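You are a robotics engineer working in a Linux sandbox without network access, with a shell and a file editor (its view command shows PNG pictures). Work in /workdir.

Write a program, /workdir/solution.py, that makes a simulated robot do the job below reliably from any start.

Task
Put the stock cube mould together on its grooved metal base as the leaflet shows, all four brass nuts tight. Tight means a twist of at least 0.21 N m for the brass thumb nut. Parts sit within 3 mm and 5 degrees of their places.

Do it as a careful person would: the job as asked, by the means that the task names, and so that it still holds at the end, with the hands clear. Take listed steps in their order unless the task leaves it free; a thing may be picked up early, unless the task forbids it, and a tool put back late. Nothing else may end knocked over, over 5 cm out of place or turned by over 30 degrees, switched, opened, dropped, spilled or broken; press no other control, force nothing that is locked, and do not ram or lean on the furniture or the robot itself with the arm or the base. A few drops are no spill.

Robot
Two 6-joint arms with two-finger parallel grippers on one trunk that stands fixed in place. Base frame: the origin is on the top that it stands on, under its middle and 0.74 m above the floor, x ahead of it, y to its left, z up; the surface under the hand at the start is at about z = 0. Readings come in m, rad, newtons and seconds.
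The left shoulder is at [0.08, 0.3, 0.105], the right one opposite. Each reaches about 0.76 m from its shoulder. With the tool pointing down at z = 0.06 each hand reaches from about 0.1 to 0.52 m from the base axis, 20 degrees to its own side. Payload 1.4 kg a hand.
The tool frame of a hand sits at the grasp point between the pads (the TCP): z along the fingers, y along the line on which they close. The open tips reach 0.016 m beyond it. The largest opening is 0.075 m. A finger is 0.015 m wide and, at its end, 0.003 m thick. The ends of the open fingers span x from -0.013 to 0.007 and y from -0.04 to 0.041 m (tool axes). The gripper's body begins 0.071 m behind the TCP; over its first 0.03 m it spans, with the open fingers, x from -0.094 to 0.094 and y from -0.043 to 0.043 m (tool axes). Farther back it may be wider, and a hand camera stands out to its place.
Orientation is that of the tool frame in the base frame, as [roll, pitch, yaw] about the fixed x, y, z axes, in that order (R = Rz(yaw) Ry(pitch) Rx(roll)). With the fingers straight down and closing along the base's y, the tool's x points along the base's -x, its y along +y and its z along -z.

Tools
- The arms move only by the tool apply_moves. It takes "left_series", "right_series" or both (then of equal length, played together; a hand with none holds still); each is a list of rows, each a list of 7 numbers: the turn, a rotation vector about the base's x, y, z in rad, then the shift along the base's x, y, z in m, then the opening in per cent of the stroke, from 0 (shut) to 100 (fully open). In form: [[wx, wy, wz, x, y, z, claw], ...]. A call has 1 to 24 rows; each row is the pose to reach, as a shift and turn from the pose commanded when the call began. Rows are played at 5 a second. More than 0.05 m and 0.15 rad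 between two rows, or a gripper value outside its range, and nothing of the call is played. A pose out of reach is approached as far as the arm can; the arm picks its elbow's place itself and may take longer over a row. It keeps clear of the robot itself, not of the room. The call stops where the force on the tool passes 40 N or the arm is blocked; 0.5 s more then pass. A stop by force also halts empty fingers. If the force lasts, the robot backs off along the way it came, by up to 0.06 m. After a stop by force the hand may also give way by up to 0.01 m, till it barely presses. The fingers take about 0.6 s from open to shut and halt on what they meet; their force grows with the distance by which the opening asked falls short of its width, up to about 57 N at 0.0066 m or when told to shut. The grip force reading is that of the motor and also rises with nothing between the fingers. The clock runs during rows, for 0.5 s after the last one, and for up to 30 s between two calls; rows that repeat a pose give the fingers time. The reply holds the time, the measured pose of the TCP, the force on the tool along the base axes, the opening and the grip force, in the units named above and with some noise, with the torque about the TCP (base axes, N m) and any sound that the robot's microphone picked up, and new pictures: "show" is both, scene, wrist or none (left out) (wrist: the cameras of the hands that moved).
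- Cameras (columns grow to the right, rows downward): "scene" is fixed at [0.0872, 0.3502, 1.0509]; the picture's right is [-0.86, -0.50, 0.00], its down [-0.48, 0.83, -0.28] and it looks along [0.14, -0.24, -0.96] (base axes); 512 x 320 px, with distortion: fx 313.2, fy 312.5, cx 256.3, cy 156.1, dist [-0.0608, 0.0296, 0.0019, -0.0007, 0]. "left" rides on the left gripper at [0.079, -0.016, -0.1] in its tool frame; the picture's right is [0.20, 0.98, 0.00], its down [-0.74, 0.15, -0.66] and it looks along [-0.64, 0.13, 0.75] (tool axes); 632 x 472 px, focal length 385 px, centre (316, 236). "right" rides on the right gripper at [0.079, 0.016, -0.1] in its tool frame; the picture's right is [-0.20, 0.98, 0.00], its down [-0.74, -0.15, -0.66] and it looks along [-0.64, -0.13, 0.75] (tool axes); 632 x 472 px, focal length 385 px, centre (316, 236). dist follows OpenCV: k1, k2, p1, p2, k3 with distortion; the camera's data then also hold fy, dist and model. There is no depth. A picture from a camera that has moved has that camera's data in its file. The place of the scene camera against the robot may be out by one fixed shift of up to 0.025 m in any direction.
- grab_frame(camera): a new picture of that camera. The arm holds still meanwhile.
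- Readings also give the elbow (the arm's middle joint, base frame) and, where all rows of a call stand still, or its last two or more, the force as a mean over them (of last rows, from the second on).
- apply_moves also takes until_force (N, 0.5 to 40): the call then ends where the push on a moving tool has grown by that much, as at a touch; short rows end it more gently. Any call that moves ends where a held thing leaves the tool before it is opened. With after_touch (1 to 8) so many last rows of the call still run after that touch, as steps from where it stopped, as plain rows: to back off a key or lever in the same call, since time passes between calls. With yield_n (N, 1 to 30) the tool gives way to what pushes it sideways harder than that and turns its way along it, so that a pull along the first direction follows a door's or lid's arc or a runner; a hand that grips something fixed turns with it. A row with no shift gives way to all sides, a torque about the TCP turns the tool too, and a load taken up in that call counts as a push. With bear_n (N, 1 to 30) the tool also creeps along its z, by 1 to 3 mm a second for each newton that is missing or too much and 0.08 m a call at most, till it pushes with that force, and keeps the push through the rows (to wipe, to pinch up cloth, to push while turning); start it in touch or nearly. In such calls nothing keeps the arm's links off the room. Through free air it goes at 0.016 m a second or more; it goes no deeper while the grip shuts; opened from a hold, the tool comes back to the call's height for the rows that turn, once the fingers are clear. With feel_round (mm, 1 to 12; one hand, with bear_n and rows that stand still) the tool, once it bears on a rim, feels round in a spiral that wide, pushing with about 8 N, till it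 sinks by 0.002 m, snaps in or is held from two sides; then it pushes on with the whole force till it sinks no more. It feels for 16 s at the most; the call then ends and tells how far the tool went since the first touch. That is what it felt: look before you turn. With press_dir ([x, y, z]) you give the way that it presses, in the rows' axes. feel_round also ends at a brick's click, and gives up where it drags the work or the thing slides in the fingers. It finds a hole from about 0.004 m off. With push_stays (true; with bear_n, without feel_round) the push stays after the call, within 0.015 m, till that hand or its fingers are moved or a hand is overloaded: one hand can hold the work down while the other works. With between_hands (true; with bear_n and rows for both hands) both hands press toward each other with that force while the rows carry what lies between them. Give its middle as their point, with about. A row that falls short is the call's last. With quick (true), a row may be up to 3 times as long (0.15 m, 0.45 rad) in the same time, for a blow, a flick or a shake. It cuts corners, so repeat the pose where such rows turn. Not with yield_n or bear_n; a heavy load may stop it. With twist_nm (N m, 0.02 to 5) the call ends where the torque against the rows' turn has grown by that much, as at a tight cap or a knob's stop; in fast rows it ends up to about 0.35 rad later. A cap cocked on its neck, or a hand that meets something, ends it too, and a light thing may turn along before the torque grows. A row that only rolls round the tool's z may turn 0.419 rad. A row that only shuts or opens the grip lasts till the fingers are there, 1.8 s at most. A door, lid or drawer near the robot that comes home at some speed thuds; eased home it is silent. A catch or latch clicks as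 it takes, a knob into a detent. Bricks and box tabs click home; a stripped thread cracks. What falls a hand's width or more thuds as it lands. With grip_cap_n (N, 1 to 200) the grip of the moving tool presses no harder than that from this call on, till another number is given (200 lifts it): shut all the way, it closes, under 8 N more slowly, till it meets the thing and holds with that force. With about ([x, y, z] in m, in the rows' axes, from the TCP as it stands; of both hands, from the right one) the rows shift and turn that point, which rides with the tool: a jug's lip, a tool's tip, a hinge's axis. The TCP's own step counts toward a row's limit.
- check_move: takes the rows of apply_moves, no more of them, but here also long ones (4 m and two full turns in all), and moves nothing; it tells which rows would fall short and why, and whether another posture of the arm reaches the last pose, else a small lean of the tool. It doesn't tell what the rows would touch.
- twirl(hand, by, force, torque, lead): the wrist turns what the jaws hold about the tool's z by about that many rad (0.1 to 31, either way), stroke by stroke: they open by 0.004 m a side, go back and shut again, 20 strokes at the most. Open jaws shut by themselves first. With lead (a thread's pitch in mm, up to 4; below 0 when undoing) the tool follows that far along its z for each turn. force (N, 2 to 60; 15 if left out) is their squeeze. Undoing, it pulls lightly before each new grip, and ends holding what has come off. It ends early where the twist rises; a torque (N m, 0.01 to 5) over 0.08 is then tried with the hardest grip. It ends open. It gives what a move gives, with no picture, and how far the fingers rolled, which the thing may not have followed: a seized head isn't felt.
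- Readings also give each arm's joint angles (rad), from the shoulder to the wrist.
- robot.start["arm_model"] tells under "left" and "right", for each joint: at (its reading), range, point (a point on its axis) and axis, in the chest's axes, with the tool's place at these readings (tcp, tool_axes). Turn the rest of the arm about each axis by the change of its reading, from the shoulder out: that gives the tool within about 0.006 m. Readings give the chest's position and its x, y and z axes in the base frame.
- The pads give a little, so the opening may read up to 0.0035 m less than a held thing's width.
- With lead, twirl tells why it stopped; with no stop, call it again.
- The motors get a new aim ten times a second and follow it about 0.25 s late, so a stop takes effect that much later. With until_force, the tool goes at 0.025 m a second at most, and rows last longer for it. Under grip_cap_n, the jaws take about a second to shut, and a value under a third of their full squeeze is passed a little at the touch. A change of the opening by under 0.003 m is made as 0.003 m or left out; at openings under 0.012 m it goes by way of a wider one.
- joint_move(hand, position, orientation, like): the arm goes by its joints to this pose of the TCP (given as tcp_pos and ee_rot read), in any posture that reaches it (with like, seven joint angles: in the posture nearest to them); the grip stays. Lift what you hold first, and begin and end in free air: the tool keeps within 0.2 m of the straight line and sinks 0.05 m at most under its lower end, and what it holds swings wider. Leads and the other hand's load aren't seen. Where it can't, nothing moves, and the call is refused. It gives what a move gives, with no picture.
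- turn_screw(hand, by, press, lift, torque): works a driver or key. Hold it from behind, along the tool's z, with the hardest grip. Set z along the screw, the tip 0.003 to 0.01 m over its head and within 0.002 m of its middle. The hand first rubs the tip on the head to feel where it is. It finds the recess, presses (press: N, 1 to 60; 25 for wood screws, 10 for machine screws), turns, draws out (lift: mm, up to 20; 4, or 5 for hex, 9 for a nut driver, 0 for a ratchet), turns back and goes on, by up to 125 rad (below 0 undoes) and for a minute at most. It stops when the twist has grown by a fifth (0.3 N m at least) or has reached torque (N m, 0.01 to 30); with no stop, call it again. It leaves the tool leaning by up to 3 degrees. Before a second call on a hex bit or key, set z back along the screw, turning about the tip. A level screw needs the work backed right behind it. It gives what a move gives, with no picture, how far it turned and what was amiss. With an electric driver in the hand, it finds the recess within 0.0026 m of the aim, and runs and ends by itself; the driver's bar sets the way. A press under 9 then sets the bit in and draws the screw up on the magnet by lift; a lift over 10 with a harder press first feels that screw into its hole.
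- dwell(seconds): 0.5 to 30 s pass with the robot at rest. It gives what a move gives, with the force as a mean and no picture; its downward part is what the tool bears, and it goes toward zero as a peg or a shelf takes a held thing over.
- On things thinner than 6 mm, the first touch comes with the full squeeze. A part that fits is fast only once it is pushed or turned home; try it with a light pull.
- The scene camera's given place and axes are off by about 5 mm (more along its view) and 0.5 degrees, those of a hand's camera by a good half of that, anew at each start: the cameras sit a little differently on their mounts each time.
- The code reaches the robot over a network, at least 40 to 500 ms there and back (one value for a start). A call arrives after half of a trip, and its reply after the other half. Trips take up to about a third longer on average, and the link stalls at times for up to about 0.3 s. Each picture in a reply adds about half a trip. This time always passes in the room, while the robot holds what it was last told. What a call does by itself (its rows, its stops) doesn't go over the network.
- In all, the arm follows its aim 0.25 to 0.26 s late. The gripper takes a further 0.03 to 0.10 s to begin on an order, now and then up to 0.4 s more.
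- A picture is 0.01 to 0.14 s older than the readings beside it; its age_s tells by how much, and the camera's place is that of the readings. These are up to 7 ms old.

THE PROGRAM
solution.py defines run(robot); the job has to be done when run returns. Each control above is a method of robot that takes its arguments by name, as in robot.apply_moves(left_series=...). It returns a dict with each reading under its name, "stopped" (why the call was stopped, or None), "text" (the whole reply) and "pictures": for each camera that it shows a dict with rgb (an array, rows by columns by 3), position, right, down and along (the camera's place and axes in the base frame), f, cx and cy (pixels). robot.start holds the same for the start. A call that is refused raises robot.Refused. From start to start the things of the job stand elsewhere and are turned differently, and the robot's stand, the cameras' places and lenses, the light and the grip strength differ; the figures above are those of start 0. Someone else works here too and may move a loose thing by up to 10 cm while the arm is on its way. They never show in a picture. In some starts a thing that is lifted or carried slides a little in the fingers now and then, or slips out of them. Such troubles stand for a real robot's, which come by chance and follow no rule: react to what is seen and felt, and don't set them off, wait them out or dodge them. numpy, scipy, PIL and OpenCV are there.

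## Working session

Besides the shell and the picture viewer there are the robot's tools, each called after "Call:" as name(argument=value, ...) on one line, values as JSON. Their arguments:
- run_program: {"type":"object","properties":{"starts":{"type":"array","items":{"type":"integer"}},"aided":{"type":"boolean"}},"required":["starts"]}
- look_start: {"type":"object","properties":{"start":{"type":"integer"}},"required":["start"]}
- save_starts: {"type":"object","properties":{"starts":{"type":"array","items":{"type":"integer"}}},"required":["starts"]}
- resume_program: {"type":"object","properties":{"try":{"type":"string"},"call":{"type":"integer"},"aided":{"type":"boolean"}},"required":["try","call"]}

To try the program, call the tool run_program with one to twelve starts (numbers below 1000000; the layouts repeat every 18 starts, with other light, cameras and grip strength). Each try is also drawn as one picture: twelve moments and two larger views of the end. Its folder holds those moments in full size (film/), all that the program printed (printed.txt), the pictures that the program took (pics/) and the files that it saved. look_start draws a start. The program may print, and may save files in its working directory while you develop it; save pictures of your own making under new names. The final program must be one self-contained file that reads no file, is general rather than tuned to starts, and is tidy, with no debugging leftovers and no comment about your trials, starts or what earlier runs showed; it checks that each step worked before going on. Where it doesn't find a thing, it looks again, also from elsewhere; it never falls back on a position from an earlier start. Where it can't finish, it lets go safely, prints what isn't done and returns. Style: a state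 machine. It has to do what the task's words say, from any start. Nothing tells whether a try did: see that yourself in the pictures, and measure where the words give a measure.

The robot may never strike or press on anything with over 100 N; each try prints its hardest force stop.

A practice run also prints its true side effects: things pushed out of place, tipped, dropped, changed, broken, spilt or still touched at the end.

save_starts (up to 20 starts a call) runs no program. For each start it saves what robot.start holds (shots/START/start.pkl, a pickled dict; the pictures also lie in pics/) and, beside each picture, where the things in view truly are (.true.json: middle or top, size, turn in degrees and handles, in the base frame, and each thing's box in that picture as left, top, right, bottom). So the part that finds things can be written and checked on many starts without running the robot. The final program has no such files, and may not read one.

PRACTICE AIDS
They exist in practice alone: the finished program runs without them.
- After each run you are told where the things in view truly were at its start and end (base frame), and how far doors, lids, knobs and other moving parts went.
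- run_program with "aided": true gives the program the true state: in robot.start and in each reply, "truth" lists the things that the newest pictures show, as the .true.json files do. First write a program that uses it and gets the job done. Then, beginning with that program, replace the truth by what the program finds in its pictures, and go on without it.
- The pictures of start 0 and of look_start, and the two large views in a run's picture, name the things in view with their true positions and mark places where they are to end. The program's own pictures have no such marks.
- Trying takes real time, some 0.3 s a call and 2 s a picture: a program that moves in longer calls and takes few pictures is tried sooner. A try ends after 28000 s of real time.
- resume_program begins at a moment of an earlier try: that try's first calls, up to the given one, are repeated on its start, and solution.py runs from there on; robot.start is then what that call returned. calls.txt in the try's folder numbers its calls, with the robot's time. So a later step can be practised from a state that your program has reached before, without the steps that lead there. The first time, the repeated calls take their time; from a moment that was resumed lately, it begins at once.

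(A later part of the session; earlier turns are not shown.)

```bash
cd /workdir; cat src/70_bench.py
```

```text
# ----------------------------------------------------------------------------------------------
# The bench: moving about, keeping an eye on the parts, finding and gripping them
# ----------------------------------------------------------------------------------------------

CARRY_HEIGHT = 0.108
SHAKEN = spread(0.003, 0.01)
# The pads centre what they hold, and let it slide and swivel only in their own plane.
GRIPPED = spread((0.001, 0.0004, 0.0008), (0.01, 0.015, 0.006))
SLIPPED = spread((0.0015, 0.0003, 0.004), (0.005, 0.1, 0.005))
# How high over its seat a part may seem to be and still be home: about half of what it stands out when caught.
HOME = {"long slat": 0.0035, "cross slat": 0.0035, "lid": 0.0035, "bar": 0.007, "nut": 0.003}

View = collections.namedtuple("View", "hand picture q")


def eye_of(view):
    return view.hand.pose_at(view.q) @ view.hand.camera.local


def covers(shape, T, other):
    """Whether a shape lying at T covers the middle of another pose."""
    return (np.abs(apply(inverse(T), other[:3, 3])[:2]) < np.array(shape.size[:2]) / 2 + 0.006).all()


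def astray(part, target):
    """How far a part's underside is off a target at most, whichever way round it fits: sideways, and upward."""
    outline, off = part.shape.outline(), inverse(where(target)) @ part.pose()
    outline = outline[outline[:, 2] == 0]
    spin = yaw_of(off) if part.kind == "nut" else np.pi * round(yaw_of(off) / np.pi)
    shifts = apply(off @ flat(yaw=-spin), outline) - outline
    return np.abs(shifts[:, :2]).max(), shifts[:, 2].max()


def is_home(part, target):
    sideways, upward = astray(part, target)
    centred = sideways < 0.004 and (part.kind != "lid" or apart(part.pose(), where(target)) < 0.0025)
    return centred and -0.01 < upward < HOME[part.kind] and tilt_of(part.pose()) < 0.07


def play_in_seat(kind):
    if kind.endswith("slat"):
        return spread((0.0005, 0.0005, 0.0001), (0.015, 0.001, 0.003))
    if kind == "nut":
        return spread((0.0003, 0.0003, 0.001), 0.005)
    return spread((0.001, 0.001, 0.0004), (0.005, 0.005, 0.008))


def lodge(part, parent, local):
    part.seat = local
    part.put(parent, local, play_in_seat(part.kind))


class Bench:
    def __init__(self, robot):
        self.robot, self.belief = robot, Belief()
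        self.hands = [Hand(robot, self.belief, side) for side in SIDES]
        self.room = Room(self.belief, self.hands)
        self.planner = Planner(self.belief, self.hands, self.room)
        self.things = {kind: [self.belief.part(kind) for _ in range(count)] for kind, (count, _) in LOOKS.items()}
        self.base = self.things["base"][0]
        for size in ("long", "cross"):
            rack = self.things[size + " rack"][0]
            self.things[size + " slat"] = [self.belief.part(size + " slat") for _ in rack.shape.slots]
            for slat, y in zip(self.things[size + " slat"], rack.shape.slots):
                lodge(slat, rack, flat(0, y, RACK_FLOOR))
        self.hints, self.last_seen = {kind: [] for kind in SHAPES}, {}
        self.unparked = []

    def held(self):
        return next((hand.held for hand in self.hands if hand.held), None)

    def seated(self, kind):
        return [part for part in self.things[kind] if part.parent is self.base and part.seat is not None]

    def open_seats(self, kind):
        return [Target(self.base, seat, True) for seat in LEAFLET[kind]
                if all(apart(seat, part.seat) > 0.01 for part in self.seated(kind))]

    # Moving about

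    @staticmethod
    def headroom(hand, T):
        """How far a hand at T has to rise for it and its load to clear all parts."""
        return max(0.0, CARRY_HEIGHT - apply(T, hand.loaded_points())[:, 2].min())

    def park(self, but=None):
        """Takes the empty hands out of the way."""
        for hand in [hand for hand in self.unparked if hand is not but and not hand.held]:
            self.swing(hand, hand.parked())
            self.unparked.remove(hand)

    def travel(self, hand, goal, opening=None):
        self.park(but=hand)
        if hand not in self.unparked:
            self.unparked.append(hand)
        self.swing(hand, goal, opening)

    def swing(self, hand, goal, opening=None):
        """Goes up, over and down to a pose, by a way that the robot allows. Empty fingers take an opening on the way."""
        claw = hand.claw if opening is None or hand.held else 100 * opening / STROKE
        for out, over in itertools.product(*[hand.exits(T, self.headroom(hand, T)) for T in (hand.pose(), goal)]):
            up = [hand.posture(T) for T in hand.line(out)]
            down = [hand.posture(shifted(goal, (over - goal)[:3, 3] * share)) for share in (1, 0.5, 0)]
            way = self.crossing(hand, up[-1], down[0]) + down[1:]
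            if not hand.barred(up + way):
                hand.follow(up + way, [hand.claw] * len(up) + [claw] * len(way))
                return
        self.planner.mishaps.append((hand, goal))
        raise OutOfReach(f"the {hand.side} arm finds no way to {goal[:3, 3].round(3)}")

    def crossing(self, hand, first, last):
        """The joint readings between two postures: the straight way if it is clear, or else the clearest."""
        points, drawn_in, ways = hand.loaded_points(), hand.posture(hand.stance(0, 0.2)), []
        for stops in ([], [np.r_[last[0], first[1:]]], [np.r_[first[0], last[1:]]],
                      [np.r_[q[0], drawn_in[1:5], q[5]] for q in (first, last)], [np.r_[0, q[1:]] for q in (first, last)]):
            stops = [first, *stops, last]
            way = [q for a, b in zip(stops, stops[1:]) for q in np.linspace(a, b, int(np.abs(b - a).max() / 0.15) + 2)[1:]]
            gap = min(min(self.room.clearance(apply(hand.pose_at(q), points), [hand.held]), hand.leeway(q) / 2) for q in way)
            ways.append((gap - 0.002 * len(stops), way))
            if gap > 0.012:
                break
        return max(ways, key=lambda way: way[0])[1]

    def rise(self, hand):
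        """Draws a hand straight up out of the work, as far as it can go."""
        if (height := min(0.04, self.headroom(hand, hand.pose()))) > 0.005:
            with contextlib.suppress(OutOfReach):
                hand.go(raised(hand.pose(), height), 0.012)

    def retreat(self, hand):
        """Gets a hand clear after a mishap. It keeps only a part that it truly carries."""
        if hand.held:
            hand.open_to(0, 3)
            if hand.opening < 0.002:
                self.forget(hand.held)
                hand.held = None
        if hand.held is None and hand.claw == 0:
            hand.relax()
            hand.open_to(hand.opening + 0.014, 2, grip_cap_n=200)
        if self.held() is not hand.held and apart(hand.pose(), self.held().pose()) < 0.1:
            hand.go(hand.pose() @ flat(z=-0.05), 0.012)
        self.rise(hand)

    # Keeping an eye on the parts

    def in_view(self, hand):
        """The known parts near a hand, with those that sit in something set back to their seats."""
        parts = [part for part in self.belief.known() if apart(part.root().pose(), hand.pose()) < 0.36]
        for part in parts:
            if part.seat is not None:
                lodge(part, part.parent, part.seat)
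        return parts

    def sight(self, hand, *need, doubts=(), alone=(), may_hide=None):
        """Takes a picture in which the parts in need, with all that they are in or hold, have to be as believed."""
        picture, held = hand.look(), [hand.held] if hand.held else []
        if held and hand.opening < 0.002:
            raise Lost(hand.held)
        groups = [self.belief.family(part) for part in need] + [[part] for part in (*alone, *held)]
        parts = list(dict.fromkeys(self.in_view(hand) + sum(groups, [])))
        doubts = [{hand: SHAKEN, **{part: SLIPPED / 2 for part in held}}, *({part: 2 * SLIPPED} for part in held),
                  *doubts, {hand: 2.5 * SHAKEN}]
        return self.belief.observe(picture, hand.camera, parts, groups, doubts, may_hide)

    def watch(self, hand, part, may_hide=None):
        """Looks at the held part, if any, and at a part that someone may have moved, if any."""
        root = part and part.root()
        if part and self.sight(hand, part, alone={part} - {root}, doubts=[{root: lying(0.012, 0.15)}], may_hide=may_hide):
            return
        if hand.held and not self.sight(hand):
            raise Lost(hand.held)
        if part:
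            raise Lost(part if part is not root and self.sight(hand, root) else root)

    def recount(self, picture, hand, part):
        """Tries a part at its echoes, as slots look alike and so does a bar along its length. Gives the match that is kept."""
        before, results = self.belief.save(), []
        for shift in (np.zeros(3), *part.shape.echoes):
            part.local = part.local @ flat(*shift)
            part.loosen(spread(0.002 * (shift != 0), 0) + (part is hand.held) * SLIPPED / 4)
            match = Match.of(self.belief.learn(picture, hand.camera, self.belief.family(part)).values())
            results.append((match.evidence() - 400 * np.linalg.norm(shift), match, self.belief.save() if shift.any() else before))
            self.belief.restore(before)
        _, match, saved = max(results, key=lambda result: result[0])
        self.belief.restore(saved)
        return match

    @staticmethod
    def aim(hand, goal, look, rounds=2, **bounds):
        """Looks and corrects until the tool is at goal(), which changes with each look."""
        for _ in range(rounds):
            look()
            if not hand.settle(goal(), **bounds):
                return

    # Finding parts

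    def missing(self):
        return [kind for kind, things in self.things.items() if any(part.local is None for part in things)]

    def forget(self, part):
        self.last_seen[part], self.hints[part.kind] = part.pose(), []
        part.parent = part.local = part.seat = None

    def lost(self, kind):
        """The missing parts of a kind that have been seen before."""
        return [part for part in self.things[kind] if part.local is None and part in self.last_seen]

    def may_have_fallen(self, kind):
        return kind in GRIPS and bool(self.lost(kind))

    def taken(self, T):
        """Whether a known part lies at this place."""
        return any(covers(part.shape, part.pose(), T) for part in self.belief.parts if part.on_table())

    def sightings(self, picture, eye, kind):
        added = {part.shape.colour: 0.7 for part in self.belief.family(self.things[kind][0])} if kind == "base" else {}
        return sightings(picture, eye, kind, {**added, **LOOKS[kind][1]}) if kind in LOOKS else []

    def confirm(self, view, kind, place, own):
        """Takes a missing part to lie near a place if its edges show there. The place may be the view's own sighting."""
        hand, part = view.hand, next(part for part in self.things[kind] if part.local is None)
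        yaws = (0.0, np.pi) if part in self.last_seen and len(self.belief.family(part)) > 1 else (0.0,)
        others, before, results = self.in_view(hand), self.belief.save(), []
        for yaw in yaws:
            part.put(None, place @ flat(yaw=yaw), lying(0.014, 0.12))
            if own:
                part.tie(hand.camera)
            family = self.belief.family(part)
            matches = self.belief.observe(view.picture, hand.camera, others + family, [family], [{hand: SHAKEN}])
            if matches and part.shape.echoes:
                matches = [self.recount(view.picture, hand, part)]
            found, doubt, after = part.local, self.belief.doubt(part, hand.camera), self.belief.save()
            self.belief.restore(before)
            shows = matches and matches[0].good(0.62 if kind == "nut" else 0.7, 40)
            if shows and doubt[:2].max() < 0.004 and not self.taken(found):
                results.append((matches[0].edges, after))
        if results:
            self.belief.restore(max(results, key=lambda result: result[0])[1])
            for other in self.belief.known("bar", "nut"):
                if other is not part and other.on_table() and covers(part.shape, part.local, other.pose()):
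                    self.forget(other)

    @staticmethod
    def view(hand):
        return View(hand, hand.look(), hand.q)

    def review(self, views):
        """Learns what some views show of the known parts."""
        for view in views:
            view.hand.recall(view.q)
            if known := self.in_view(view.hand):
                self.belief.observe(view.picture, view.hand.camera, known, [known], [{view.hand: SHAKEN}])

    def seek(self, view, kind, fresh):
        """Tries the hints for a kind of part that a view's fresh sightings bear out."""
        view.hand.recall(view.q)
        tried, hints = [], self.hints[kind] + [(0.7, self.last_seen[part]) for part in self.lost(kind)]
        for _, place in sorted(hints, key=lambda hint: -hint[0]):
            outline = apply(inverse(eye_of(view)) @ place, SHAPES[kind].outline())
            shown = view.picture.lookup(view.picture.free, view.picture.pixels(outline)).mean() > 0.65
            backed = any(apart(place, T) < 0.05 and merit > 0.55 for merit, T in fresh)
            repeated = any(apart(place, T) < 0.02 and abs(wrap(yaw_of(place) - yaw_of(T), np.pi)) < 0.2 for T in tried)
            if kind in self.missing() and shown and backed and not repeated and not self.taken(place) and len(tried) < 4:
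                tried.append(place)
                self.confirm(view, kind, place, any(place is T for _, T in fresh))

    def hunt(self, views, part, place):
        """Looks round a place for a part that may lie any way up, or may have dropped into a seat or a slot.

        If something like the part shows, but not well in every view, it gives that pose as a lead.
        """
        hunt, shape, others = Hunt(self.room, part.shape), part.shape, self.belief.known(part.kind)
        for view in views:
            self.review([view])
            hunt.add(view.picture, view.hand.camera, self.in_view(view.hand))
        targets = self.planner.slots(part) + (self.open_seats(part.kind) if self.base.local is not None else [])
        guesses = [*hunt.likeliest(place, 6), place, *(T for _, T in self.hints[part.kind])]
        guesses = sorted((T for guess in guesses for T in (guess, overturned(shape, guess))), key=hunt.merit_of)[-11:]
        guesses += [self.last_seen[part], *sorted(map(where, targets), key=hunt.merit_of)[-2:]]
        results = []

        def attempt(guess):
            part.put(None, guess, spread(0.003, 0.06))
            matches = []
            for view in views[1:] + views:
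                view.hand.recall(view.q)
                parts = list(dict.fromkeys([part, *self.in_view(view.hand)]))
                matches.append(self.belief.learn(view.picture, view.hand.camera, parts)[part])
            matches, merit = matches[-len(views):], hunt.merit_of(part.local)
            match = Match.of(matches)
            alone = all(np.linalg.norm(apply(part.local - other.pose(), hunt.middle)) > 0.008 for other in others)
            sure = match.good(0.7) and all(match.good(0.45, 18) for match in matches)
            credit = alone * (merit > 0.2) * above_table(apply(part.local, shape.edges[:, :3])[:, 2].min())
            results.append((credit * match.good(0.6, 60) * match.evidence(), sure))
            return results[-1][0]

        if not self.belief.settle_on(guesses, attempt):
            return None
        T = plainest(part.kind, part.local)
        if not max(results)[1]:
            part.local = None
            return T
        if home := next((target for target in targets if is_home(part, target)), None):
            lodge(part, home.parent, home.local)
        elif apply(T, shape.outline())[:, 2].max() < shape.size[2] + 0.003 and tilt_of(T) < 0.15:
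            part.put(None, flat(*T[:2, 3], 0, yaw_of(T)), lying(0.002, 0.03))
        else:
            part.put(None, T, spread(0.002, 0.03))
        return None

    def discover(self, views, hunted=None, place=None):
        """Looks for the missing parts in some views, and charts the table. Gives the hunt's lead."""
        postures = [hand.q for hand in self.hands]
        self.review(views)
        for kind in self.missing():
            seen = [(view, fresh) for view in views if (fresh := self.sightings(view.picture, eye_of(view), kind))]
            for view, fresh in sorted(seen, key=lambda pair: -pair[1][0][0]):
                self.hints[kind] += fresh
                if kind in self.missing() and not self.may_have_fallen(kind):
                    self.seek(view, kind, fresh)
            if len(views) > 1 and kind not in self.missing():
                self.review([view for view, _ in seen])
        lead = hunted and self.hunt(views, hunted, place)
        self.room.chart([(view.picture, eye_of(view)) for view in views])
        for hand, q in zip(self.hands, postures):
            hand.recall(q)
        return lead

    def glance(self, data):
        """Takes hints from a picture of the scene camera."""
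        picture = Picture(data)
        for kind in self.missing():
            self.hints[kind] += self.sightings(picture, picture.place, kind)

    def sweep(self, radius=0.14, spin=0.0):
        """Swings the hands over the table, looking for parts and mapping what is in the way."""
        views = []
        for hand in self.lookouts():
            for heading in np.linspace(-1.25 if radius < 0.16 else -0.8, PARKED if radius < 0.16 else 0.7, 7):
                with contextlib.suppress(OutOfReach):
                    self.travel(hand, hand.stance(heading, radius, spin * hand.outward), STROKE)
                    views.append(self.view(hand))
        self.discover(views)

    def lookouts(self):
        """The hands to search with: a hand that holds something is not put aside."""
        return [hand for hand in self.hands if hand.held] or self.hands

    def vantages(self, T, back=0.03, height=0.135, hands=None):
        """Hands and poses from which a place can be seen well, the easiest first."""
        options = []
        for hand, spin, tilt in itertools.product(hands or self.lookouts(), (0, -0.8, 0.8, -1.6, 1.6), (0, 0.2, 0.4)):
            yaw = hand.heading_to(T) + spin
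            wanted = tool_down(flat(*T[:2, 3], height, yaw)[:3] @ (-back - 0.2 * tilt, 0, 0, 1), yaw, tilt)
            for view in hand.exits(wanted, self.headroom(hand, wanted)):
                x, y, z = apply(inverse(view @ hand.camera.local), T[:3, 3])
                off_centre = max(0, abs(y / z + 0.12) - 0.27, abs(x) / z - 0.5)
                cost = self.planner.strain(hand, view, 0, STROKE, hand.held) + tilt + 0.3 * abs(spin) + 6 * off_centre
                if cost < BEARABLE:
                    options.append((cost + self.planner.aversion(hand, view), hand, view))
        return [option[1:] for option in sorted(options, key=lambda option: option[0])]

    def visit(self, kind, place, follow_up=True):
        """Takes a closer look at a place, from three sides if a part may have fallen there."""
        hunted, views = self.lost(kind)[0] if self.may_have_fallen(kind) else None, []
        for hand, view in self.vantages(flat(*place[:2, 3]), 0.03 + SHAPES[kind].size[0] / 5):
            if len(views) < (3 if hunted else 1) and all(apart(view @ hand.camera.local, eye_of(other)) > 0.05 for other in views):
                with contextlib.suppress(OutOfReach):
                    self.travel(hand, view, STROKE)
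                views.append(self.view(hand))
        if views and (lead := self.discover(views, hunted, place)) is not None and follow_up:
            self.visit(kind, lead, False)

    def visit_hints(self, kind, radius=0.0):
        """Visits where a missing kind of part was last seen, or a ring round that, and where something like it showed."""
        angles = self.belief.random.uniform(0, 2 * np.pi) + np.arange(3 if radius else 1) * 2 * np.pi / 3
        for place, angle in itertools.product([self.last_seen[part] for part in self.lost(kind)], angles):
            if kind in self.missing():
                self.visit(kind, shifted(place, radius * turn(EZ * angle)[0]))
        for _ in range(3):
            hints = [hint for hint in self.hints[kind] if not self.taken(hint[1])]
            if kind not in self.missing() or not hints:
                return
            place = max(hints, key=lambda hint: hint[0])[1]
            self.visit(kind, place)
            self.hints[kind] = [hint for hint in self.hints[kind] if apart(hint[1], place) > 0.03]

    # Gripping

    def pick(self, plan):
        hand, part, grip = plan.hand, plan.part, plan.grip
        above = apply(inverse(grip.tips), part.shape.outline())[:, 2].max() + 0.009

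        def goal(height=0.0):
            return attitude(part) @ flat(yaw=plan.spin) @ shifted(grip.tool, height * grip.tips[:3, 2])

        def look(doubtful=part):
            self.watch(hand, part)
            if doubtful.shape.echoes and plan.meeting is None:
                self.recount(hand.picture, hand, doubtful)

        planned = part.pose()
        self.travel(hand, goal(0.06 if plan.meeting is None else STAND_OFF), grip.opening)
        look(part.root())
        if apart(planned, part.pose()) > 0.03:
            raise Setback(f"the {part.kind} has been moved")
        hand.go(goal(above))
        self.aim(hand, lambda: goal(above), look, side=0.002, height=0.003, lean=0.03, yaw=0.03)
        hand.go(goal())
        self.aim(hand, goal, look, side=0.0015, height=0.002, lean=0.025, yaw=0.025)
        hand.open_to(0, 2)
        if abs(hand.opening - grip.width) > 0.003:
            hand.open_to(grip.opening, 2)
            raise Setback(f"the fingers didn't close on the {part.kind} as they should")
        tips = inverse(grip.tool) @ grip.tips
        slide = twist_of(inverse(hand.pose() @ tips) @ goal() @ tips) * (1, 0, 1, 0, 1, 0)
        part.seat, hand.held, hand.grip = None, part, grip
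        part.put(hand, tips @ step(slide) @ inverse(grip.tips), GRIPPED, grip.tips)

    def hand_over(self, plan):
        """Offers a held part to the plan's hand, and lets go once that has it."""
        giver = plan.part.parent
        self.rise(giver)
        self.watch(giver, None)
        self.travel(giver, plan.meeting @ inverse(plan.part.local))
        self.watch(giver, None)
        self.pick(plan)
        giver.held = None
        self.retreat(giver)
        self.park()
```

```bash
cd /workdir; cat src/80_job.py; sed -n '/def strokes/,$p' src/60_plan.py; cat dev/dbg.py; cat dev/mk.sh; cat dev/lg.sh
```

```text
# ----------------------------------------------------------------------------------------------
# The job
# ----------------------------------------------------------------------------------------------

# Sweeps of the hands (radius and spin), each of which shows the table from another side.
SWEEPS = ((0.22, 0.0), (0.2, -1.4), (0.14, 0.0), (0.2, 1.4))
PATIENCE = 12
# Where the machine goes on to when one of its last states fails.
WAY_OUT = {"give_up": "set_down", "set_down": "clear", "clear": "report"}


class Job:
    """The state machine. Each state is a method that gives the name of the next one."""

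    def __init__(self, robot):
        self.robot, self.bench = robot, Bench(robot)
        self.state = "survey"
        self.kind = self.wanted = self.plan = self.fitting = self.trouble = None
        self.detours = self.searches = self.sweeps = 0
        self.rounds = collections.Counter()

    def run(self):
        while self.state:
            try:
                self.state = getattr(self, self.state)()
            except (Setback, self.robot.Refused) as trouble:
                print(f"{self.state}: {trouble}")
                self.trouble, self.detours = trouble, self.detours + 1
                self.state = WAY_OUT.get(self.state, "give_up" if self.detours > PATIENCE else "recover")

    def survey(self):
        for hand in self.bench.hands:
            hand.calibrate(self.robot.start["pictures"][hand.side])
        self.bench.glance(self.robot.start["pictures"]["scene"])
        self.bench.sweep()
        for kind in self.bench.missing():
            self.bench.visit_hints(kind)
        return "choose"

    def choose(self):
        """Finds the step that is due. A part that stays missing waits, as the others of its kind may be hiding it."""
        bench = self.bench
        self.kind = next((kind for kind in LEAFLET if bench.open_seats(kind)), None)
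        needed = [bench.base] if bench.held() or not self.kind else [bench.base, *(part.root() for part in bench.things[self.kind])]
        self.wanted = next((thing.kind for thing in needed if thing.local is None), None)
        if self.wanted == "base" or self.wanted and (self.searches < 2 or not self.at_hand()):
            return "search"
        return "consider" if self.kind else "screw"

    def at_hand(self):
        return [part for part in self.bench.belief.known(self.kind) if part not in self.bench.seated(self.kind)]

    def search(self):
        bench = self.bench
        bench.park()
        bench.glance(self.robot.grab_frame(camera="scene")["pictures"]["scene"])
        bench.visit_hints(self.wanted)
        if self.wanted in bench.missing():
            self.sweeps += 1
            if self.wanted in LOOKS:
                bench.sweep(*SWEEPS[(self.sweeps - 1) % len(SWEEPS)])
            bench.visit_hints(self.wanted, 0.09 + 0.07 * (self.searches % 3))
        if self.wanted in bench.missing():
            self.searches += 1
            raise Setback(f"a {self.wanted} is still missing")
        return "choose"

    def consider(self):
        """Plans the next move. What is held comes first, then what lies loose on the base."""
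        bench, held = self.bench, self.bench.held()
        parts = [held] if held else self.at_hand()
        parts = [part for part in parts if covers(bench.base.shape, bench.base.pose(), part.pose())] or parts
        seats = sorted(bench.open_seats(self.kind), key=lambda seat: -apart(where(seat), parts[0].root().pose()))
        seats = [seat for seat in seats if astray(parts[0], seat)[0] < 0.014] or seats
        plan = parts[0].kind == self.kind and bench.planner.plan(parts, seats[:1] if self.kind.endswith("slat") else seats)
        self.plan = plan or held and bench.planner.aside(held)
        if not self.plan:
            if not held:
                bench.forget(parts[0].root())
            raise Setback(f"no way was found to bring a {self.kind} to its place")
        self.fitting = Fitting(bench, self.plan)
        if not held:
            return "pick"
        return "carry" if self.plan.meeting is None else "hand_over"

    def pick(self):
        self.bench.pick(self.plan)
        return "consider" if self.plan.grip in SIDE_GRIPS[self.kind] else "carry"

    def hand_over(self):
        self.bench.hand_over(self.plan)
        return "carry"

    def carry(self):
        if not self.fitting.interlocked():
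            self.fitting.carry()
        return "fit"

    def fit(self):
        self.fitting.fit()
        return "release"

    def release(self):
        self.fitting.release()
        return "inspect"

    def inspect(self):
        self.fitting.inspect()
        if self.plan.target.seat:
            return "progress"
        self.detours += 1
        return "give_up" if self.detours > PATIENCE else "choose"

    def screw(self):
        """Goes round the nuts three times: to run them down, to tighten them, and to make sure that they stayed tight."""
        nut = min(self.bench.seated("nut"), key=lambda nut: (self.rounds[nut], nut.pose()[1, 3]))
        if self.rounds[nut] == 3:
            return "clear"
        if self.rounds[nut] == 0:
            Screwing(self.bench, nut).run_down()
        else:
            Screwing(self.bench, nut).tighten()
        self.rounds[nut] += 1
        return "progress"

    def progress(self):
        self.detours = self.searches = 0
        self.bench.planner.mishaps.clear()
        return "choose"

    def recover(self):
        bench = self.bench
        bench.planner.mishaps += [(hand, hand.pose()) for hand in bench.unparked]
        if bench.held() and self.fitting.interlocked():
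            return "release"
        if isinstance(self.trouble, Lost) and self.trouble.part is bench.held():
            self.trouble.part.loosen(2 * SLIPPED)
        elif isinstance(self.trouble, Lost):
            bench.forget(self.trouble.part)
        for hand in bench.unparked:
            bench.retreat(hand)
        return "regrip" if isinstance(self.trouble, Misfit) and not self.kind.endswith("slat") else "choose"

    def regrip(self):
        """Sets down a part that wouldn't go in, to be taken anew: it may have shifted in the fingers unseen."""
        bench = self.bench
        if not (plan := bench.held() and bench.planner.aside(bench.held())):
            return "choose"
        self.plan, self.fitting = plan, Fitting(bench, plan)
        return "carry"

    def give_up(self):
        """Puts a part that is still held into a rack or onto the table."""
        bench = self.bench
        if bench.held() and not self.fitting.interlocked():
            for hand in bench.unparked:
                bench.retreat(hand)
            bench.park()
            plan = bench.held() and bench.planner.aside(bench.held())
            if not plan:
                return "set_down"
            self.fitting = Fitting(bench, plan)
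            self.fitting.carry()
            self.fitting.fit()
        if bench.held():
            self.fitting.release()
        return "clear"

    def set_down(self):
        """Lowers a part that couldn't be put away until it touches something."""
        if part := self.bench.held():
            hand = part.parent
            hand.go(raised(hand.pose(), -apply(hand.pose(), hand.loaded_points())[:, 2].min()), 0.005, until_force=6)
        return "clear"

    def clear(self):
        for hand in self.bench.unparked:
            hand.held = None
            self.bench.retreat(hand)
        self.bench.park()
        return "report"

    def report(self):
        undone = [f"{count} x {kind} not in place" for kind in LEAFLET if (count := len(self.bench.open_seats(kind)))]
        if loose := sum(self.rounds[nut] < 2 for nut in self.bench.things["nut"]):
            undone.append(f"{loose} x nut not tight")
        print("Not done: " + ", ".join(undone) if undone else "The mould is together and its four nuts are tight.")


def run(robot):
    Job(robot).run()
    def strokes(self, nut):
        """The hand, its grip and the run of yaws (clockwise) that turn a nut on its stud farthest at a time."""
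        options = []
        for hand, grip in itertools.product(self.hands, GRIPS["nut"]):
            run, heading = [], hand.heading_to(nut.pose())
            cost = 2.5 * abs(grip.tilt) + self.aversion(hand, flat(*nut.pose()[:3, 3], heading) @ grip.tool)
            for yaw in heading + np.arange(2.4, -2.41, -0.1):
                fine = self.strain(hand, flat(*nut.pose()[:3, 3], yaw) @ grip.tool, 0.003, grip.opening, nut, 0.07) < 0.9
                run = run + [yaw] if fine else []
                if len(run) > 6:
                    options.append((min(0.1 * len(run), 3.3) - cost - 0.01 * abs(len(run) - 33), hand, grip, np.array(run)))
        if not options:
            raise Setback("no hand can turn this nut")
        return max(options, key=lambda option: option[0])[1:]
"""Development wrapper round Job: logging, overlays, checkpoints."""
from dv import *
import core, os, pickle, time, sys, traceback
from rec import Rec
np.set_printoptions(precision=1,suppress=True,linewidth=220)
mm=lambda v:np.asarray(v)*1000
class G: job=None; f=None; off=0; ov=True; stop=None; t0=time.time()
def log(*a):
    print(f'[{G.job.robot._n-1+G.off}]',*a,file=G.f); G.f.flush()
def name(p): return f'{p.kind}#{p.belief.parts.index(p)}' if p in p.belief.parts else 'fingers'
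def truth(part,reply):
    ts=[u for u in reply.get('truth') or [] if part.kind.split()[0] in u['name'] and part.kind.split()[-1] in u['name']]
    if not ts or part.root().local is None: return ''
    c=apply(part.pose(),EZ*part.shape.size[2]/2); t=min(ts,key=lambda u:np.linalg.norm(np.array(u['centre'])-c))
    if np.linalg.norm(np.array(t['centre'])-c)>0.04: return ''
    b=[u for u in reply['truth'] if u['name']=='mould base']
    if b: G.base=flat(*b[0]['centre'][:2],0,np.radians(b[0]['yaw']))
    r=mm(apply(inverse(G.base),t['centre'])) if hasattr(G,'base') else ''
    return f"TRUTH {t['centre']} inbase {r} yaw {t['yaw']} tilt {t['tilt']} {t['foot_top_z']}"
_read=Hand.read
def read(s,reply): _read(s,reply); s.reply=reply; s.grip_force=reply[s.side+'_grasp_force']
Hand.read=read
_learn=Belief.learn
def learn(s,picture,camera,parts):
    m=_learn(s,picture,camera,parts); G.ms.append(m); return m
Belief.learn=learn
_obs=Belief.observe
def observe(s,picture,camera,parts,need,*a,**k):
    G.ms=[]; t=time.time(); r=_obs(s,picture,camera,parts,need,*a,**k); h=camera.parent
    txt=' | '.join(' '.join('%s%d:%.2f'%(g[0].kind[0] if g[0].kind else 'f',*(lambda x:(x.points,x.edges))(Match.of([m[p] for p in g]))) for g in need) for m in G.ms)
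    log('   obs',h.side[0],'OK' if r else 'FAIL',txt,f'{time.time()-t:.1f}s','F',h.force,'op',round(h.opening*1000,1))
    if G.ov:
        n=G.job.robot._n-1+G.off; cv2.imwrite(f'ov/{n:04d}.jpg',overlay(s,picture,camera,parts,scale=1.5)[:580])
    j=G.job
    if r:
        poor=[f'{name(p)}:{m.points:.0f}:{m.edges:.2f}' for p,m in max(G.ms,key=lambda m:Match.of(m.values()).share()).items() if m.points>25 and m.edges<0.6]
        if poor: log('      POOR',*poor)
    if h.held and j.fitting is not None and j.state in('carry','fit'):
        log('      rel',mm(twist_of(inverse(where(j.fitting.target))@h.held.pose())),truth(h.held,h.reply))
    return r
Belief.observe=observe
def wrapm(cls,n,after):
    f=getattr(cls,n)
    def g(s,*a,**k):
        t=time.time(); r=f(s,*a,**k); after(s,r,time.time()-t,*a,**k); return r
    setattr(cls,n,g)
wrapm(Bench,'swing',lambda s,r,t,h,goal,*a:log('  travel',h.side,mm(h.miss(goal))))
wrapm(Hand,'go',lambda s,r,t,goal,*a,**k:log('  go',mm(s.miss(goal)),'F',s.force))
wrapm(Hand,'settle',lambda s,r,t,goal,*a,**k:r and log('  settle',r,mm(s.miss(goal))))
wrapm(Hand,'open_to',lambda s,r,t,w,*a,**k:log('  open',w,'->',s.opening,s.grip_force,'F',s.force,'T',mm(s.torque)))
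def traced(s,r,t,poses,**k):
    if 'pushes' in k or 'speed' in k or k.get('touch'): log('  trace' if 'pushes' in k else '  step',mm(s.miss(poses[-1])),'F',s.force,'T',mm(s.torque),truth(s.held,s.reply) if s.held else '',r or '')
wrapm(Hand,'trace',traced)
wrapm(Planner,'plan',lambda s,r,t,*a:log('PLAN',r and (float(round(r.cost,2)),r.hand.side,name(r.part),'tilt',float(round(r.grip.tilt,2)),mm(r.grip.tips[:3,3]),'seat' if r.target.seat else 'RELAY','SIDE'*(r.grip in SIDE_GRIPS[r.part.kind]),'MEET'*(r.meeting is not None),mm(r.target.local[:3,3])),f'{t:.1f}s'))
wrapm(Planner,'strokes',lambda s,r,t,*a:log('STROKES',r[0].side,'tilt',round(r[1].tilt,2),'span',round(np.ptp(r[2]),2),f'{t:.1f}s'))
wrapm(Fitting,'inspect',lambda s,r,t:log('INSPECT',name(s.part),mm(twist_of(inverse(s.target.local)@G.last_local.get(s.part,s.part.local))),truth(s.part,s.hand.reply)))
wrapm(Screwing,'twist',lambda s,r,t:log('  TWIST',s.nut.belief.parts.index(s.nut),G.job.rounds[s.nut],round(1000*r),round(1000*s.hand.torque[2])))
wrapm(Bench,'confirm',lambda s,r,t,v,kind,place:log('  confirm',kind,mm(place[:2,3]),[mm(p.local[:2,3]) for p in s.things[kind] if p.local is not None]))
G.last_local={}
wrapm(Hand,'barred',lambda s,r,t,path,since=0:r and log('  BARRED',s.side,since,mm(s.pose_at(path[-1])[:3,3]),round(1000*min(map(s.leeway,path[since:])))))
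_recount=Bench.recount
def recount(s,p,h,rack):
    G.ms=[]; r=_recount(s,p,h,rack); log('  recount',*['%d:%.2f'%(m.points,m.edges) for m in (Match.of(x.values()) for x in G.ms)],'->','%.2f'%r.edges); return r
Bench.recount=recount
_sight=Bench.sight
def sight(s,hand,*a,**k):
    r=_sight(s,hand,*a,**k)
    for p in k.get('alone',()):
        G.last_local[p]=p.local
        if G.job.state=='screw': log('      nut',mm(p.local[:3,3]),truth(p,hand.reply))
    return r
Bench.sight=sight
def checkpoint(j):
    r=j.robot; holders=[j,j.bench,*j.bench.hands]; keep=[h.reply for h in j.bench.hands]; tr=getattr(j,'trouble',None); j.trouble=None
    for o in holders: o.robot=None
    pics=[h.picture for h in j.bench.hands]
    for h in j.bench.hands: h.reply=h.picture=None
    pickle.dump(j,open(f'ck/{r._n-1+G.off:04d}.pkl','wb'))
    for o in holders: o.robot=r
    for h,k,p in zip(j.bench.hands,keep,pics): h.reply=k; h.picture=p
    j.trouble=tr
_hunt=Bench.hunt
def describe(part,T):
    return f"mid {mm(apply(T,EZ*part.shape.size[2]/2))} x {T[:3,0]*100} z {T[:3,2]*100}"
def hunt(s,views,part,place):
    t=time.time(); so=s.belief.settle_on; mo=Hunt.merit_of
    def merit_of(h,T): G.merit=mo(h,T); return G.merit
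    def settle_on(options,attempt,least=0.0):
        def a(o):
            G.ms=[]; m=attempt(o); ms=[x[part] for x in G.ms[-len(views):]]
            log('     cand %.2f'%m,'merit %.2f'%G.merit,*['%d:%.2f'%(x.points,x.edges) for x in ms],describe(part,part.local)); return m
        return so(options,a,least)
    s.belief.settle_on=settle_on; Hunt.merit_of=merit_of
    try: lead=_hunt(s,views,part,place)
    finally: del s.belief.settle_on; Hunt.merit_of=mo
    found=part.local is not None
    log('HUNT',name(part),mm(place[:2,3]),f'{time.time()-t:.0f}s',found and (describe(part,part.pose()),part.parent and part.parent.kind,bool(part.on_table()),truth(part,views[-1].hand.reply)))
    if G.ov:
        keep=s.belief.save(); qs=[h.q for h in s.hands]; ims=[]
        for v in views:
            v.hand.recall(v.q); ps=s.in_view(v.hand)
            if ps: _learn(s.belief,v.picture,v.hand.camera,ps)
            ims.append(overlay(s.belief,v.picture,v.hand.camera,[part] if found else [],scale=1.5)[:580])
        sheet(ims,3,f'ov/hunt{G.job.robot._n-1+G.off:04d}.jpg'); s.belief.restore(keep)
        for h,q in zip(s.hands,qs): h.q=q
    if lead is not None: log('LEAD',describe(part,lead))
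    return lead
Bench.hunt=hunt
wrapm(Bench,'forget',lambda s,r,t,part:log('FORGET',name(part),mm(s.last_seen[part][:3,3])))
class Stop(Exception): pass
LIMIT=9000
def stated(n):
    f=getattr(Job,n)
    def g(s):
        log('STATE',n,f'{time.time()-G.t0:.0f}s')
        if n not in('recover','progress','choose'): checkpoint(s)
        if n in('recover','give_up'): log('LAST',[h.reply['text'][-300:] for h in s.bench.hands if h in s.bench.unparked])
        if G.stop and G.stop(s) or time.time()-G.t0>LIMIT: raise Stop()
        try: return f(s)
        except (Setback,s.robot.Refused) as e: log('SETBACK',e); raise
    setattr(Job,n,g)
for n in [n for n,f in vars(Job).items() if callable(f) and f.__code__.co_argcount==1 and n not in('run','at_hand')]: stated(n)
def begin(robot,resume=None,stop=None,ov=True):
    for d in ('ov','ck'): os.makedirs(d,exist_ok=True)
    G.f=open('dbg.txt','w'); G.stop=stop; G.ov=ov; r=Rec(robot)
    if resume:
        j=pickle.load(open(resume,'rb')); G.off=int(os.path.basename(resume)[:4])
        for o in [j,j.bench,*j.bench.hands]: o.robot=r
        for h in j.bench.hands: h.reply=robot.start
        for p in j.bench.belief.parts: p.shape=SHAPES[p.kind]
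    else: j=Job(r)
    G.job=j; return j
def main(robot,**k):
    j=begin(robot,**k)
    try: j.run()
    except Stop: print('stopped by dev')
    except Exception: log('CRASH',traceback.format_exc()); print('CRASH',traceback.format_exc()[-200:])
#!/bin/bash
# usage: mk.sh 'stop expression' [checkpoint file] ; writes the dev solution.py
cd /workdir; python3 dev/build.py
R=None; [ -n "$2" ] && R="'/workdir/runs/$2'"
cat > solution.py <<F
import sys; sys.path.insert(0,'/workdir/dev')
import dbg
def run(robot): dbg.main(robot,resume=$R,stop=lambda j:$1)
F
#!/bin/bash
# lg.sh run from to [pattern]
awk -v a=$2 -v b=$3 '{n=substr($1,2)+0} n>=a&&n<=b' /workdir/runs/$1/dbg.txt | grep -v LAST | grep "${4:-.}" | sed 's/TRUTH \[[^]]*\]//; s/  */ /g; s/array//g; s/\[ /[/g' | cut -c1-${W:-170}
```

```bash
cd /workdir; ls runs | tail -15; ls runs/036_start436 | head; tail -5 runs/036_start436/calls.txt | cut -c1-400; cat runs/036_start436/printed.txt; cat dev/tr2.py; cat dev/rec.py; df -h /workdir | tail -1; nproc
```

```text
035_start423
035_start426
035_start428
036_start432
036_start433
036_start435
036_start436
036_start438
036_start441
036_start442
036_start444
036_start446
036_start447
036_start448
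036_start449
calls.txt
film
film.png
pics
printed.txt
solution.py
1252 2482.8 s apply_moves
1253 2484.2 s apply_moves
1254 2485.9 s apply_moves
1255 2491.7 s apply_moves
1256 2493.9 s apply_moves
carry: the bar isn't where it was
carry: the bar isn't where it was
screw: the right arm has met something
screw: the right arm has met something
screw: the base isn't where it was
The mould is together and its four nuts are tight.
import glob,json,os,sys,numpy as np
run,a,b=sys.argv[1],int(sys.argv[2]),int(sys.argv[3])
for f in sorted(glob.glob(f'/workdir/runs/{run}/pics/*.json'),key=lambda f:int(os.path.basename(f).split('_')[0])):
    n=os.path.basename(f)[:-5]
    if not a<=int(n.split('_')[0])<=b or 'scene' in n: continue
    d=json.load(open(f)); s=1 if 'left' in n else -1
    C=np.array([[0.2*s,.98,0],[-.74,.15*s,-.66],[-.64,.13*s,.75]]).T; R=np.c_[d['right'],d['down'],d['along']]@np.linalg.inv(C)
    p=d['position']+R@(np.array([0,0,.016])-(0.079,-.016*s,-.1))
    print(n[:6],(p*1000).round(1).tolist(),'z axis',R[:,2].round(2).tolist(),'yaw',round(np.arctan2(-R[0,1],R[1,1]),2))
"""Development wrapper: logs every call and reply to log.pkl (pictures as files)."""
import pickle, time, cv2, os, numpy as np
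class Rec:
    def __init__(s,robot):
        s._r=robot; s.Refused=robot.Refused; s.start=robot.start; s._n=0; s._f=open('log.pkl','wb'); os.makedirs('im',exist_ok=True)
        s._log('start',{},robot.start,0)
    def _log(s,name,kw,r,dt):
        r=dict(r); pics={}
        for c,p in (r.get('pictures') or {}).items():
            p=dict(p); f=f'im/{s._n:04d}_{c}.png'; cv2.imwrite(f,p.pop('rgb')[:,:,::-1],[cv2.IMWRITE_PNG_COMPRESSION,1]); p['file']=f; pics[c]=p
        r['pictures']=pics
        pickle.dump((s._n,name,kw,r,dt),s._f); s._f.flush(); s._n+=1
    def note(s,tag,**kw):
        pickle.dump((s._n-1,'note',dict(tag=tag,**kw),{},0),s._f); s._f.flush()
    def __getattr__(s,name):
        def call(**kw):
            t=time.time()
            try: r=getattr(s._r,name)(**kw)
            except s.Refused as e:
                s._log(name,kw,{'refused':str(e)},time.time()-t); raise
            s._log(name,kw,r,time.time()-t); return r
        return call
def load(d):
    out=[]
    with open(d+'/log.pkl','rb') as f:
        while True:
            try: out.append(pickle.load(f))
            except EOFError: break
    return out
def picture(d,p):
    p=dict(p); p['rgb']=cv2.imread(d+'/'+p['file'])[:,:,::-1].copy(); return p
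/dev/vda        252G   26G   56G  32% /
2
```

```bash
cd /workdir; grep -h STROKES runs/028_start220/dbg.txt runs/028_start232/dbg.txt | head -30; sed -n 1,110p src/60_plan.py
```

```text
[644] STROKES right tilt 0.1 span 3.2 0.5s
[715] STROKES right tilt 0.0 span 3.2 0.8s
[786] STROKES right tilt 0.4 span 2.2 0.4s
[903] STROKES right tilt 0.0 span 3.2 1.0s
[970] STROKES right tilt 0.1 span 3.2 0.6s
[991] STROKES right tilt 0.0 span 3.2 0.9s
[1006] STROKES right tilt 0.4 span 2.4 0.5s
[1027] STROKES left tilt 0.0 span 3.2 1.2s
[1053] STROKES right tilt 0.1 span 3.2 0.6s
[1066] STROKES right tilt 0.0 span 3.2 0.8s
[1077] STROKES right tilt 0.4 span 2.4 0.5s
[1087] STROKES left tilt 0.0 span 3.2 1.0s
[608] STROKES right tilt 0.2 span 2.6 0.4s
[692] STROKES right tilt 0.0 span 3.2 0.8s
[763] STROKES right tilt 0.5 span 2.0 0.4s
[873] STROKES left tilt 0.0 span 3.2 1.1s
[953] STROKES right tilt 0.2 span 2.8 0.7s
[992] STROKES right tilt 0.0 span 3.2 0.8s
[1006] STROKES right tilt 0.5 span 2.0 0.4s
[1043] STROKES left tilt 0.0 span 3.2 1.1s
[1057] STROKES right tilt 0.2 span 3.0 0.5s
[1071] STROKES right tilt 0.0 span 3.2 0.8s
[1082] STROKES right tilt 0.5 span 2.0 0.4s
[1092] STROKES left tilt 0.0 span 3.2 1.1s


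# ----------------------------------------------------------------------------------------------
# Choosing the hand, the grip and the way
# ----------------------------------------------------------------------------------------------

TILTS = np.r_[0:0.65:0.1, -0.2, -0.4, -0.6]
YAWS = np.arange(12) * np.pi / 6
ON_ITS_SIDE = -EX * np.pi / 2
BEARABLE, FEASIBLE = 4.0, 8.0
STAND_OFF = 0.1


class Grip:
    """A way to hold a part. Tips is the pose of the finger tips on it, with z toward where the hand comes from."""

    def __init__(self, tips, tilt, width, opening, cost):
        self.tips, self.tilt, self.width, self.opening, self.cost = tips, tilt, width, opening, cost
        self.tool = tips @ tool_down((0, 0, 0), 0, tilt) @ flat(z=-FINGER_TIP)


def grips(tips, places, width, opening, cost=0.0, tilt_cost=0.5, advance=0.0):
    """Grips at places along a part, in all tilts. The tips advance with the tilt where the fingers must fit into a gap."""
    return [Grip(tips @ flat(place + advance * tilt), tilt, width, opening,
                 cost + max(tilt_cost * tilt, -2 * tilt) + 12 * abs(place)) for place in places for tilt in TILTS]


def side_grips(kind, place, depth):
    """Grips across the height of a part that lies on its side. They take it by an end, to leave room for the other hand."""
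    _, width, height = SHAPES[kind].size
    face = pose(turn(-ON_ITS_SIDE), (0, depth - width / 2, height / 2))
    return [grip for yaw in (0, np.pi) for grip in grips(face @ flat(yaw=yaw), (place,), height, height + 0.013, -12 * place, 1.5)]


# A bar is best held short of its middle, where the camera sees the hole at its near end.
GRIPS = {"long slat": grips(flat(z=0.020), (0, -0.03, 0.03, -0.06, 0.06), 0.005, 0.018),
         "cross slat": grips(flat(z=0.019), (-0.003, -0.033, 0.027), 0.005, 0.016, tilt_cost=1.2, advance=0.0115),
         "lid": grips(flat(z=0.016), (0,), 0.0155, 0.034) + grips(flat(z=0.016, yaw=np.pi / 2), (0,), 0.047, 0.064, 1.0),
         "bar": grips(flat(-0.03, 0, 0.004), (0, -0.02, 0.03, 0.055, 0.08), 0.024, 0.040),
         "nut": grips(flat(z=0.005), (0,), 0.027, 0.042)}
SIDE_GRIPS = {"long slat": side_grips("long slat", 0.06, 0.0045), "cross slat": side_grips("cross slat", 0.052, 0.0045),
              "lid": [], "bar": side_grips("bar", 0.06, 0.016), "nut": []}
# The height over its seat at which each part is lined up.
GATES = {"long slat": 0.016, "cross slat": 0.034, "lid": 0.012, "bar": 0.030, "nut": 0.010}

# A pose on the base or in a rack, or on the table if the parent is None. Seats are the places of the leaflet.
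Target = collections.namedtuple("Target", "parent local seat")
# The grip fits the part once the part's frame is turned by spin. A meeting is the pose at which the other hand offers it.
Plan = collections.namedtuple("Plan", "cost hand part meeting grip spin target")
MEETINGS = [flat(x, y, 0.17, yaw) @ pose(turn(EX * roll), 0)
            for x, y, yaw, roll in itertools.product((0.2, 0.28), (-0.05, 0.05), YAWS, (-1.0, -0.6))]


def where(target):
    return target.local if target.parent is None else target.parent.pose() @ target.local


def cheapest(plans):
    return min(plans, key=lambda plan: plan.cost, default=None)


def upright(T):
    return flat(*T[:3, 3], yaw_of(T))


def attitude(part):
    """The pose in which a part is gripped; a slight lean is put down to the eye."""
    return upright(part.pose()) if part.seat is not None or tilt_of(part.pose()) < 0.06 else part.pose()


class Reach:
    """A hand on a part whose frame is turned by spin to suit it. The site is a target, a meeting, or None for where it is."""

    def __init__(self, hand, part, site, spin, tool, cost):
        self.hand, self.part, self.site, self.spin, self.tool, self.cost = hand, part, site, spin, tool, cost

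    def allowed(self):
        with contextlib.suppress(OutOfReach):
            return self.tool is None or self.hand.leeway(self.hand.solve(self.tool)[0]) > AMPLE or self.hand.can_work_at(self.tool)


class Planner:
    def __init__(self, belief, hands, room):
        self.belief, self.hands, self.room = belief, hands, room
        self.mishaps = []

    def strain(self, hand, T, rise, opening, part, margin=0.04):
        """The cost of working at a tool pose and a little above it: it grows near joint limits and obstacles."""
        if np.linalg.norm(T[:2, 3] - hand.chain.foot[:2]) > 0.66:
            return np.inf
        q, room = hand.solve(T)
        if room > margin:
            room = min(room, hand.solve(raised(T, rise))[1])
        if room <= margin:
            return np.inf
        outside = hand.points(opening)
        points = apply(T, outside)
        if points[:, 2].min() < -0.004:
            return np.inf
        gap, leeway = min(self.room.clearance(points, [part]), points[outside[:, 2] < -0.02, 2].min()), hand.leeway(q)
        if rise and leeway < 0.06:
            leeway = min(leeway, hand.leeway(hand.solve(raised(T, 0.05))[0]))
        return 0.03 / room + max(np.exp(-gap / 0.004), 1 - gap / 0.0008) + 2.5 * np.exp(-leeway / 0.014)

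    def aversion(self, hand, T):
        """The cost of going back to about where something went wrong."""
        twists = [twist_of(inverse(T) @ other) for culprit, other in self.mishaps if culprit is hand]
        return sum(1.5 * np.exp(-np.linalg.norm(twist[:3]) / 0.12 - np.linalg.norm(twist[3:]) / 0.6) for twist in twists)
```

```bash
cd /workdir; W=200 dev/lg.sh 028_start220 786 850 | grep -v "obs \|POOR" | head -70
```

```text
[786] nut [-60. 79.9 66.8] inbase [59.2 -80.1 75. ] yaw -162.0 tilt 0 [0.067, 0.083]
[786] STATE progress 1838s
[786] STATE choose 1838s
[786] STATE screw 1838s
[786] STROKES right tilt 0.4 span 2.2 0.4s
[788] travel right [0.3 1.1 2.1 12.1 -4.8 -6.1]
[789] nut [60. -80. 73.2] inbase [-59.3 81.1 81. ] yaw 114.0 tilt 0 [0.073, 0.089]
[790] go [0.7 0.3 -0.2 -2.2 -0.5 0.7] F [2.7 2.5 0.2]
[791] step [-0.8 -0.8 -2. -8.1 9.2 4.1] F [-4.5 -2.1 -0.4] T [10. -60. -60.] 
[792] nut [60. -80. 73.] inbase [-59.3 81.1 81. ] yaw 114.0 tilt 0 [0.073, 0.089]
[793] settle 1 [-0.9 -0.5 -1.8 -7.9 8.6 6.1]
[794] nut [60. -80.1 73.2] inbase [-59.3 81.1 81. ] yaw 114.0 tilt 0 [0.073, 0.089]
[795] open 0 -> 0.0266 23.2 F [-0.5 -0.2 0.6] T [-10. -130. -10.]
[796] step [0.6 -1.4 0.3 -6.9 -9.1 -7.3] F [0.1 -0.8 0.1] T [150. -70. 70.] 
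[798] open 0.042 -> 0.0418 0.0 F [-0.1 -0.3 -0.5] T [-10. 0. -20.]
[799] step [0.1 -0.5 -0.5 -0.6 1. -2.4] F [-1.7 -0.8 -1. ] T [-50. -40. -20.] 
[800] nut [60. -80.1 73. ] inbase [-59.3 81.1 81. ] yaw -12.0 tilt 0 [0.073, 0.089]
[801] open 0 -> 0.0269 23.3 F [2.5 1.6 4.3] T [-100. 130. -30.]
[802] step [0.5 -0.9 0.2 -7.3 -9.3 -11.4] F [-2.7 -2.2 -1.3] T [110. 20. 60.] 
[804] open 0.042 -> 0.0418 0.1 F [-0.2 0.1 0.5] T [0. -30. 10.]
[805] step [-0.8 0.9 1.3 0.7 -3.2 4.2] F [-3.5 -1.4 -0.5] T [0. -50. -40.] 
[806] nut [60. -79.9 72.6] inbase [-59.3 81.1 80. ] yaw -135.0 tilt 0 [0.072, 0.088]
[807] open 0 -> 0.0271 23.3 F [-0.5 0.8 0. ] T [-30. -110. -10.]
[808] step [1.6 -1.3 1. -3.3 -8.7 -7.7] F [-3.7 -2.9 -1.8] T [-30. 0. 20.] 
[810] open 0.042 -> 0.042 0.1 F [1. 0.5 0.2] T [0. 20. -20.]
[811] step [-0.1 -0.7 0.1 -2.6 3.8 -4.2] F [-3.8 -2.4 -0.7] T [-30. -60. -20.] 
[812] nut [60. -80. 72.1] inbase [-59.3 81.1 80. ] yaw 100.0 tilt 0 [0.072, 0.088]
[813] open 0 -> 0.0274 22.8 F [-0.5 0.9 -0.1] T [-40. -50. -60.]
[814] step [-0.2 -0.6 0.5 -1.5 -7.1 -1.7] F [-5.1 -5.1 0.7] T [170. -90. 70.] 
[816] open 0.042 -> 0.0422 0.2 F [-2.6 -2.5 -1.7] T [30. -10. 0.]
[817] step [1.3 0.5 -0.2 3.8 -1. 0.9] F [0.3 0.2 0. ] T [-30. 0. -40.] 
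[818] nut [60. -79.9 71.9] inbase [-59.3 81.1 79. ] yaw -25.0 tilt 0 [0.071, 0.087]
[819] open 0 -> 0.0274 22.4 F [-4.1 -2.5 0.9] T [40. -70. -10.]
[820] step [0.3 -1. -0.3 -12.7 -11.5 -10.2] F [-4. -3.2 0.3] T [-30. 20. 90.] 
[822] open 0.042 -> 0.0422 0.1 F [0.1 0.6 0.5] T [0. 10. -10.]
[823] step [-0.5 -0.8 -0.9 0.1 -1.4 0.6] F [-3.7 -2.3 -2.3] T [10. -30. -50.] 
[824] nut [60. -80. 71.3] inbase [-59.3 81.1 79. ] yaw -150.0 tilt 0 [0.071, 0.087]
[825] settle 1 [1.5 0.2 1.1 5.4 -9.8 2.3]
[826] nut [60. -80. 71.2] inbase [-59.3 81.1 79. ] yaw -150.0 tilt 0 [0.071, 0.087]
[827] open 0 -> 0.0271 21.8 F [-2.9 -2.4 0.6] T [50. -180. -20.]
[828] step [0.6 -1. 3. -5.9 -12. -9.3] F [-4.2 -3.6 -2.1] T [120. 70. 130.] 
[830] open 0.042 -> 0.042 0.1 F [-0.6 -0.6 -0.7] T [30. -30. 10.]
[831] step [-1.5 -0.5 -0.5 -3.1 15. -0.1] F [-3. -1.1 -0.5] T [30. -50. -40.] 
[832] nut [60. -80. 70.8] inbase [-59.3 81.1 79. ] yaw 83.0 tilt 0 [0.071, 0.087]
[833] open 0 -> 0.0266 22.1 F [1.2 2.4 3.9] T [-30. -120. -30.]
[834] step [0.4 -0.6 -1. -12.3 -17.9 -5.3] F [-6.5 -5.8 0.4] T [240. -170. 70.] 
[836] open 0.042 -> 0.0418 0.0 F [1.1 0.4 1.4] T [-50. -20. 20.]
[837] step [0.9 1.1 -1.7 -1.4 -4.9 -0.3] F [-4.3 -2.6 -1.1] T [10. -50. -30.] 
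[838] nut [60. -80. 70.4] inbase [-59.3 81.1 78. ] yaw -43.0 tilt 0 [0.07, 0.086]
[839] settle 1 [-0.8 0.1 0.9 -0.5 -6.5 1. ]
[840] nut [60. -80. 70.4] inbase [-59.3 81.1 78. ] yaw -43.0 tilt 0 [0.07, 0.086]
[841] open 0 -> 0.0269 23.4 F [-2.4 -1.5 -0.7] T [-40. 0. -70.]
[842] step [0.9 -1. 1.7 -7.2 -19.9 -11.3] F [-2.9 -0.9 -0.9] T [-90. 10. 10.] 
[844] open 0.042 -> 0.0418 0.2 F [0.2 1.2 -0.2] T [20. -10. -40.]
[845] step [-0.3 -0.3 -0.8 -0.7 3.2 1.1] F [0.3 1.4 0.1] T [20. 30. -60.] 
[846] nut [60. -80.1 70.1] inbase [-59.3 81.1 78. ] yaw -165.0 tilt 0 [0.07, 0.086]
[847] open 0 -> 0.0271 23.7 F [-1.7 -0.5 0.1] T [-20. 110. -70.]
[848] step [0.4 -1.3 0. -7.1 -14.3 -7.7] F [-2.3 -1.4 -0.6] T [20. 40. 30.] 
[850] open 0.042 -> 0.042 0.1 F [0.2 -0.8 0. ] T [20. 30. 10.]
```

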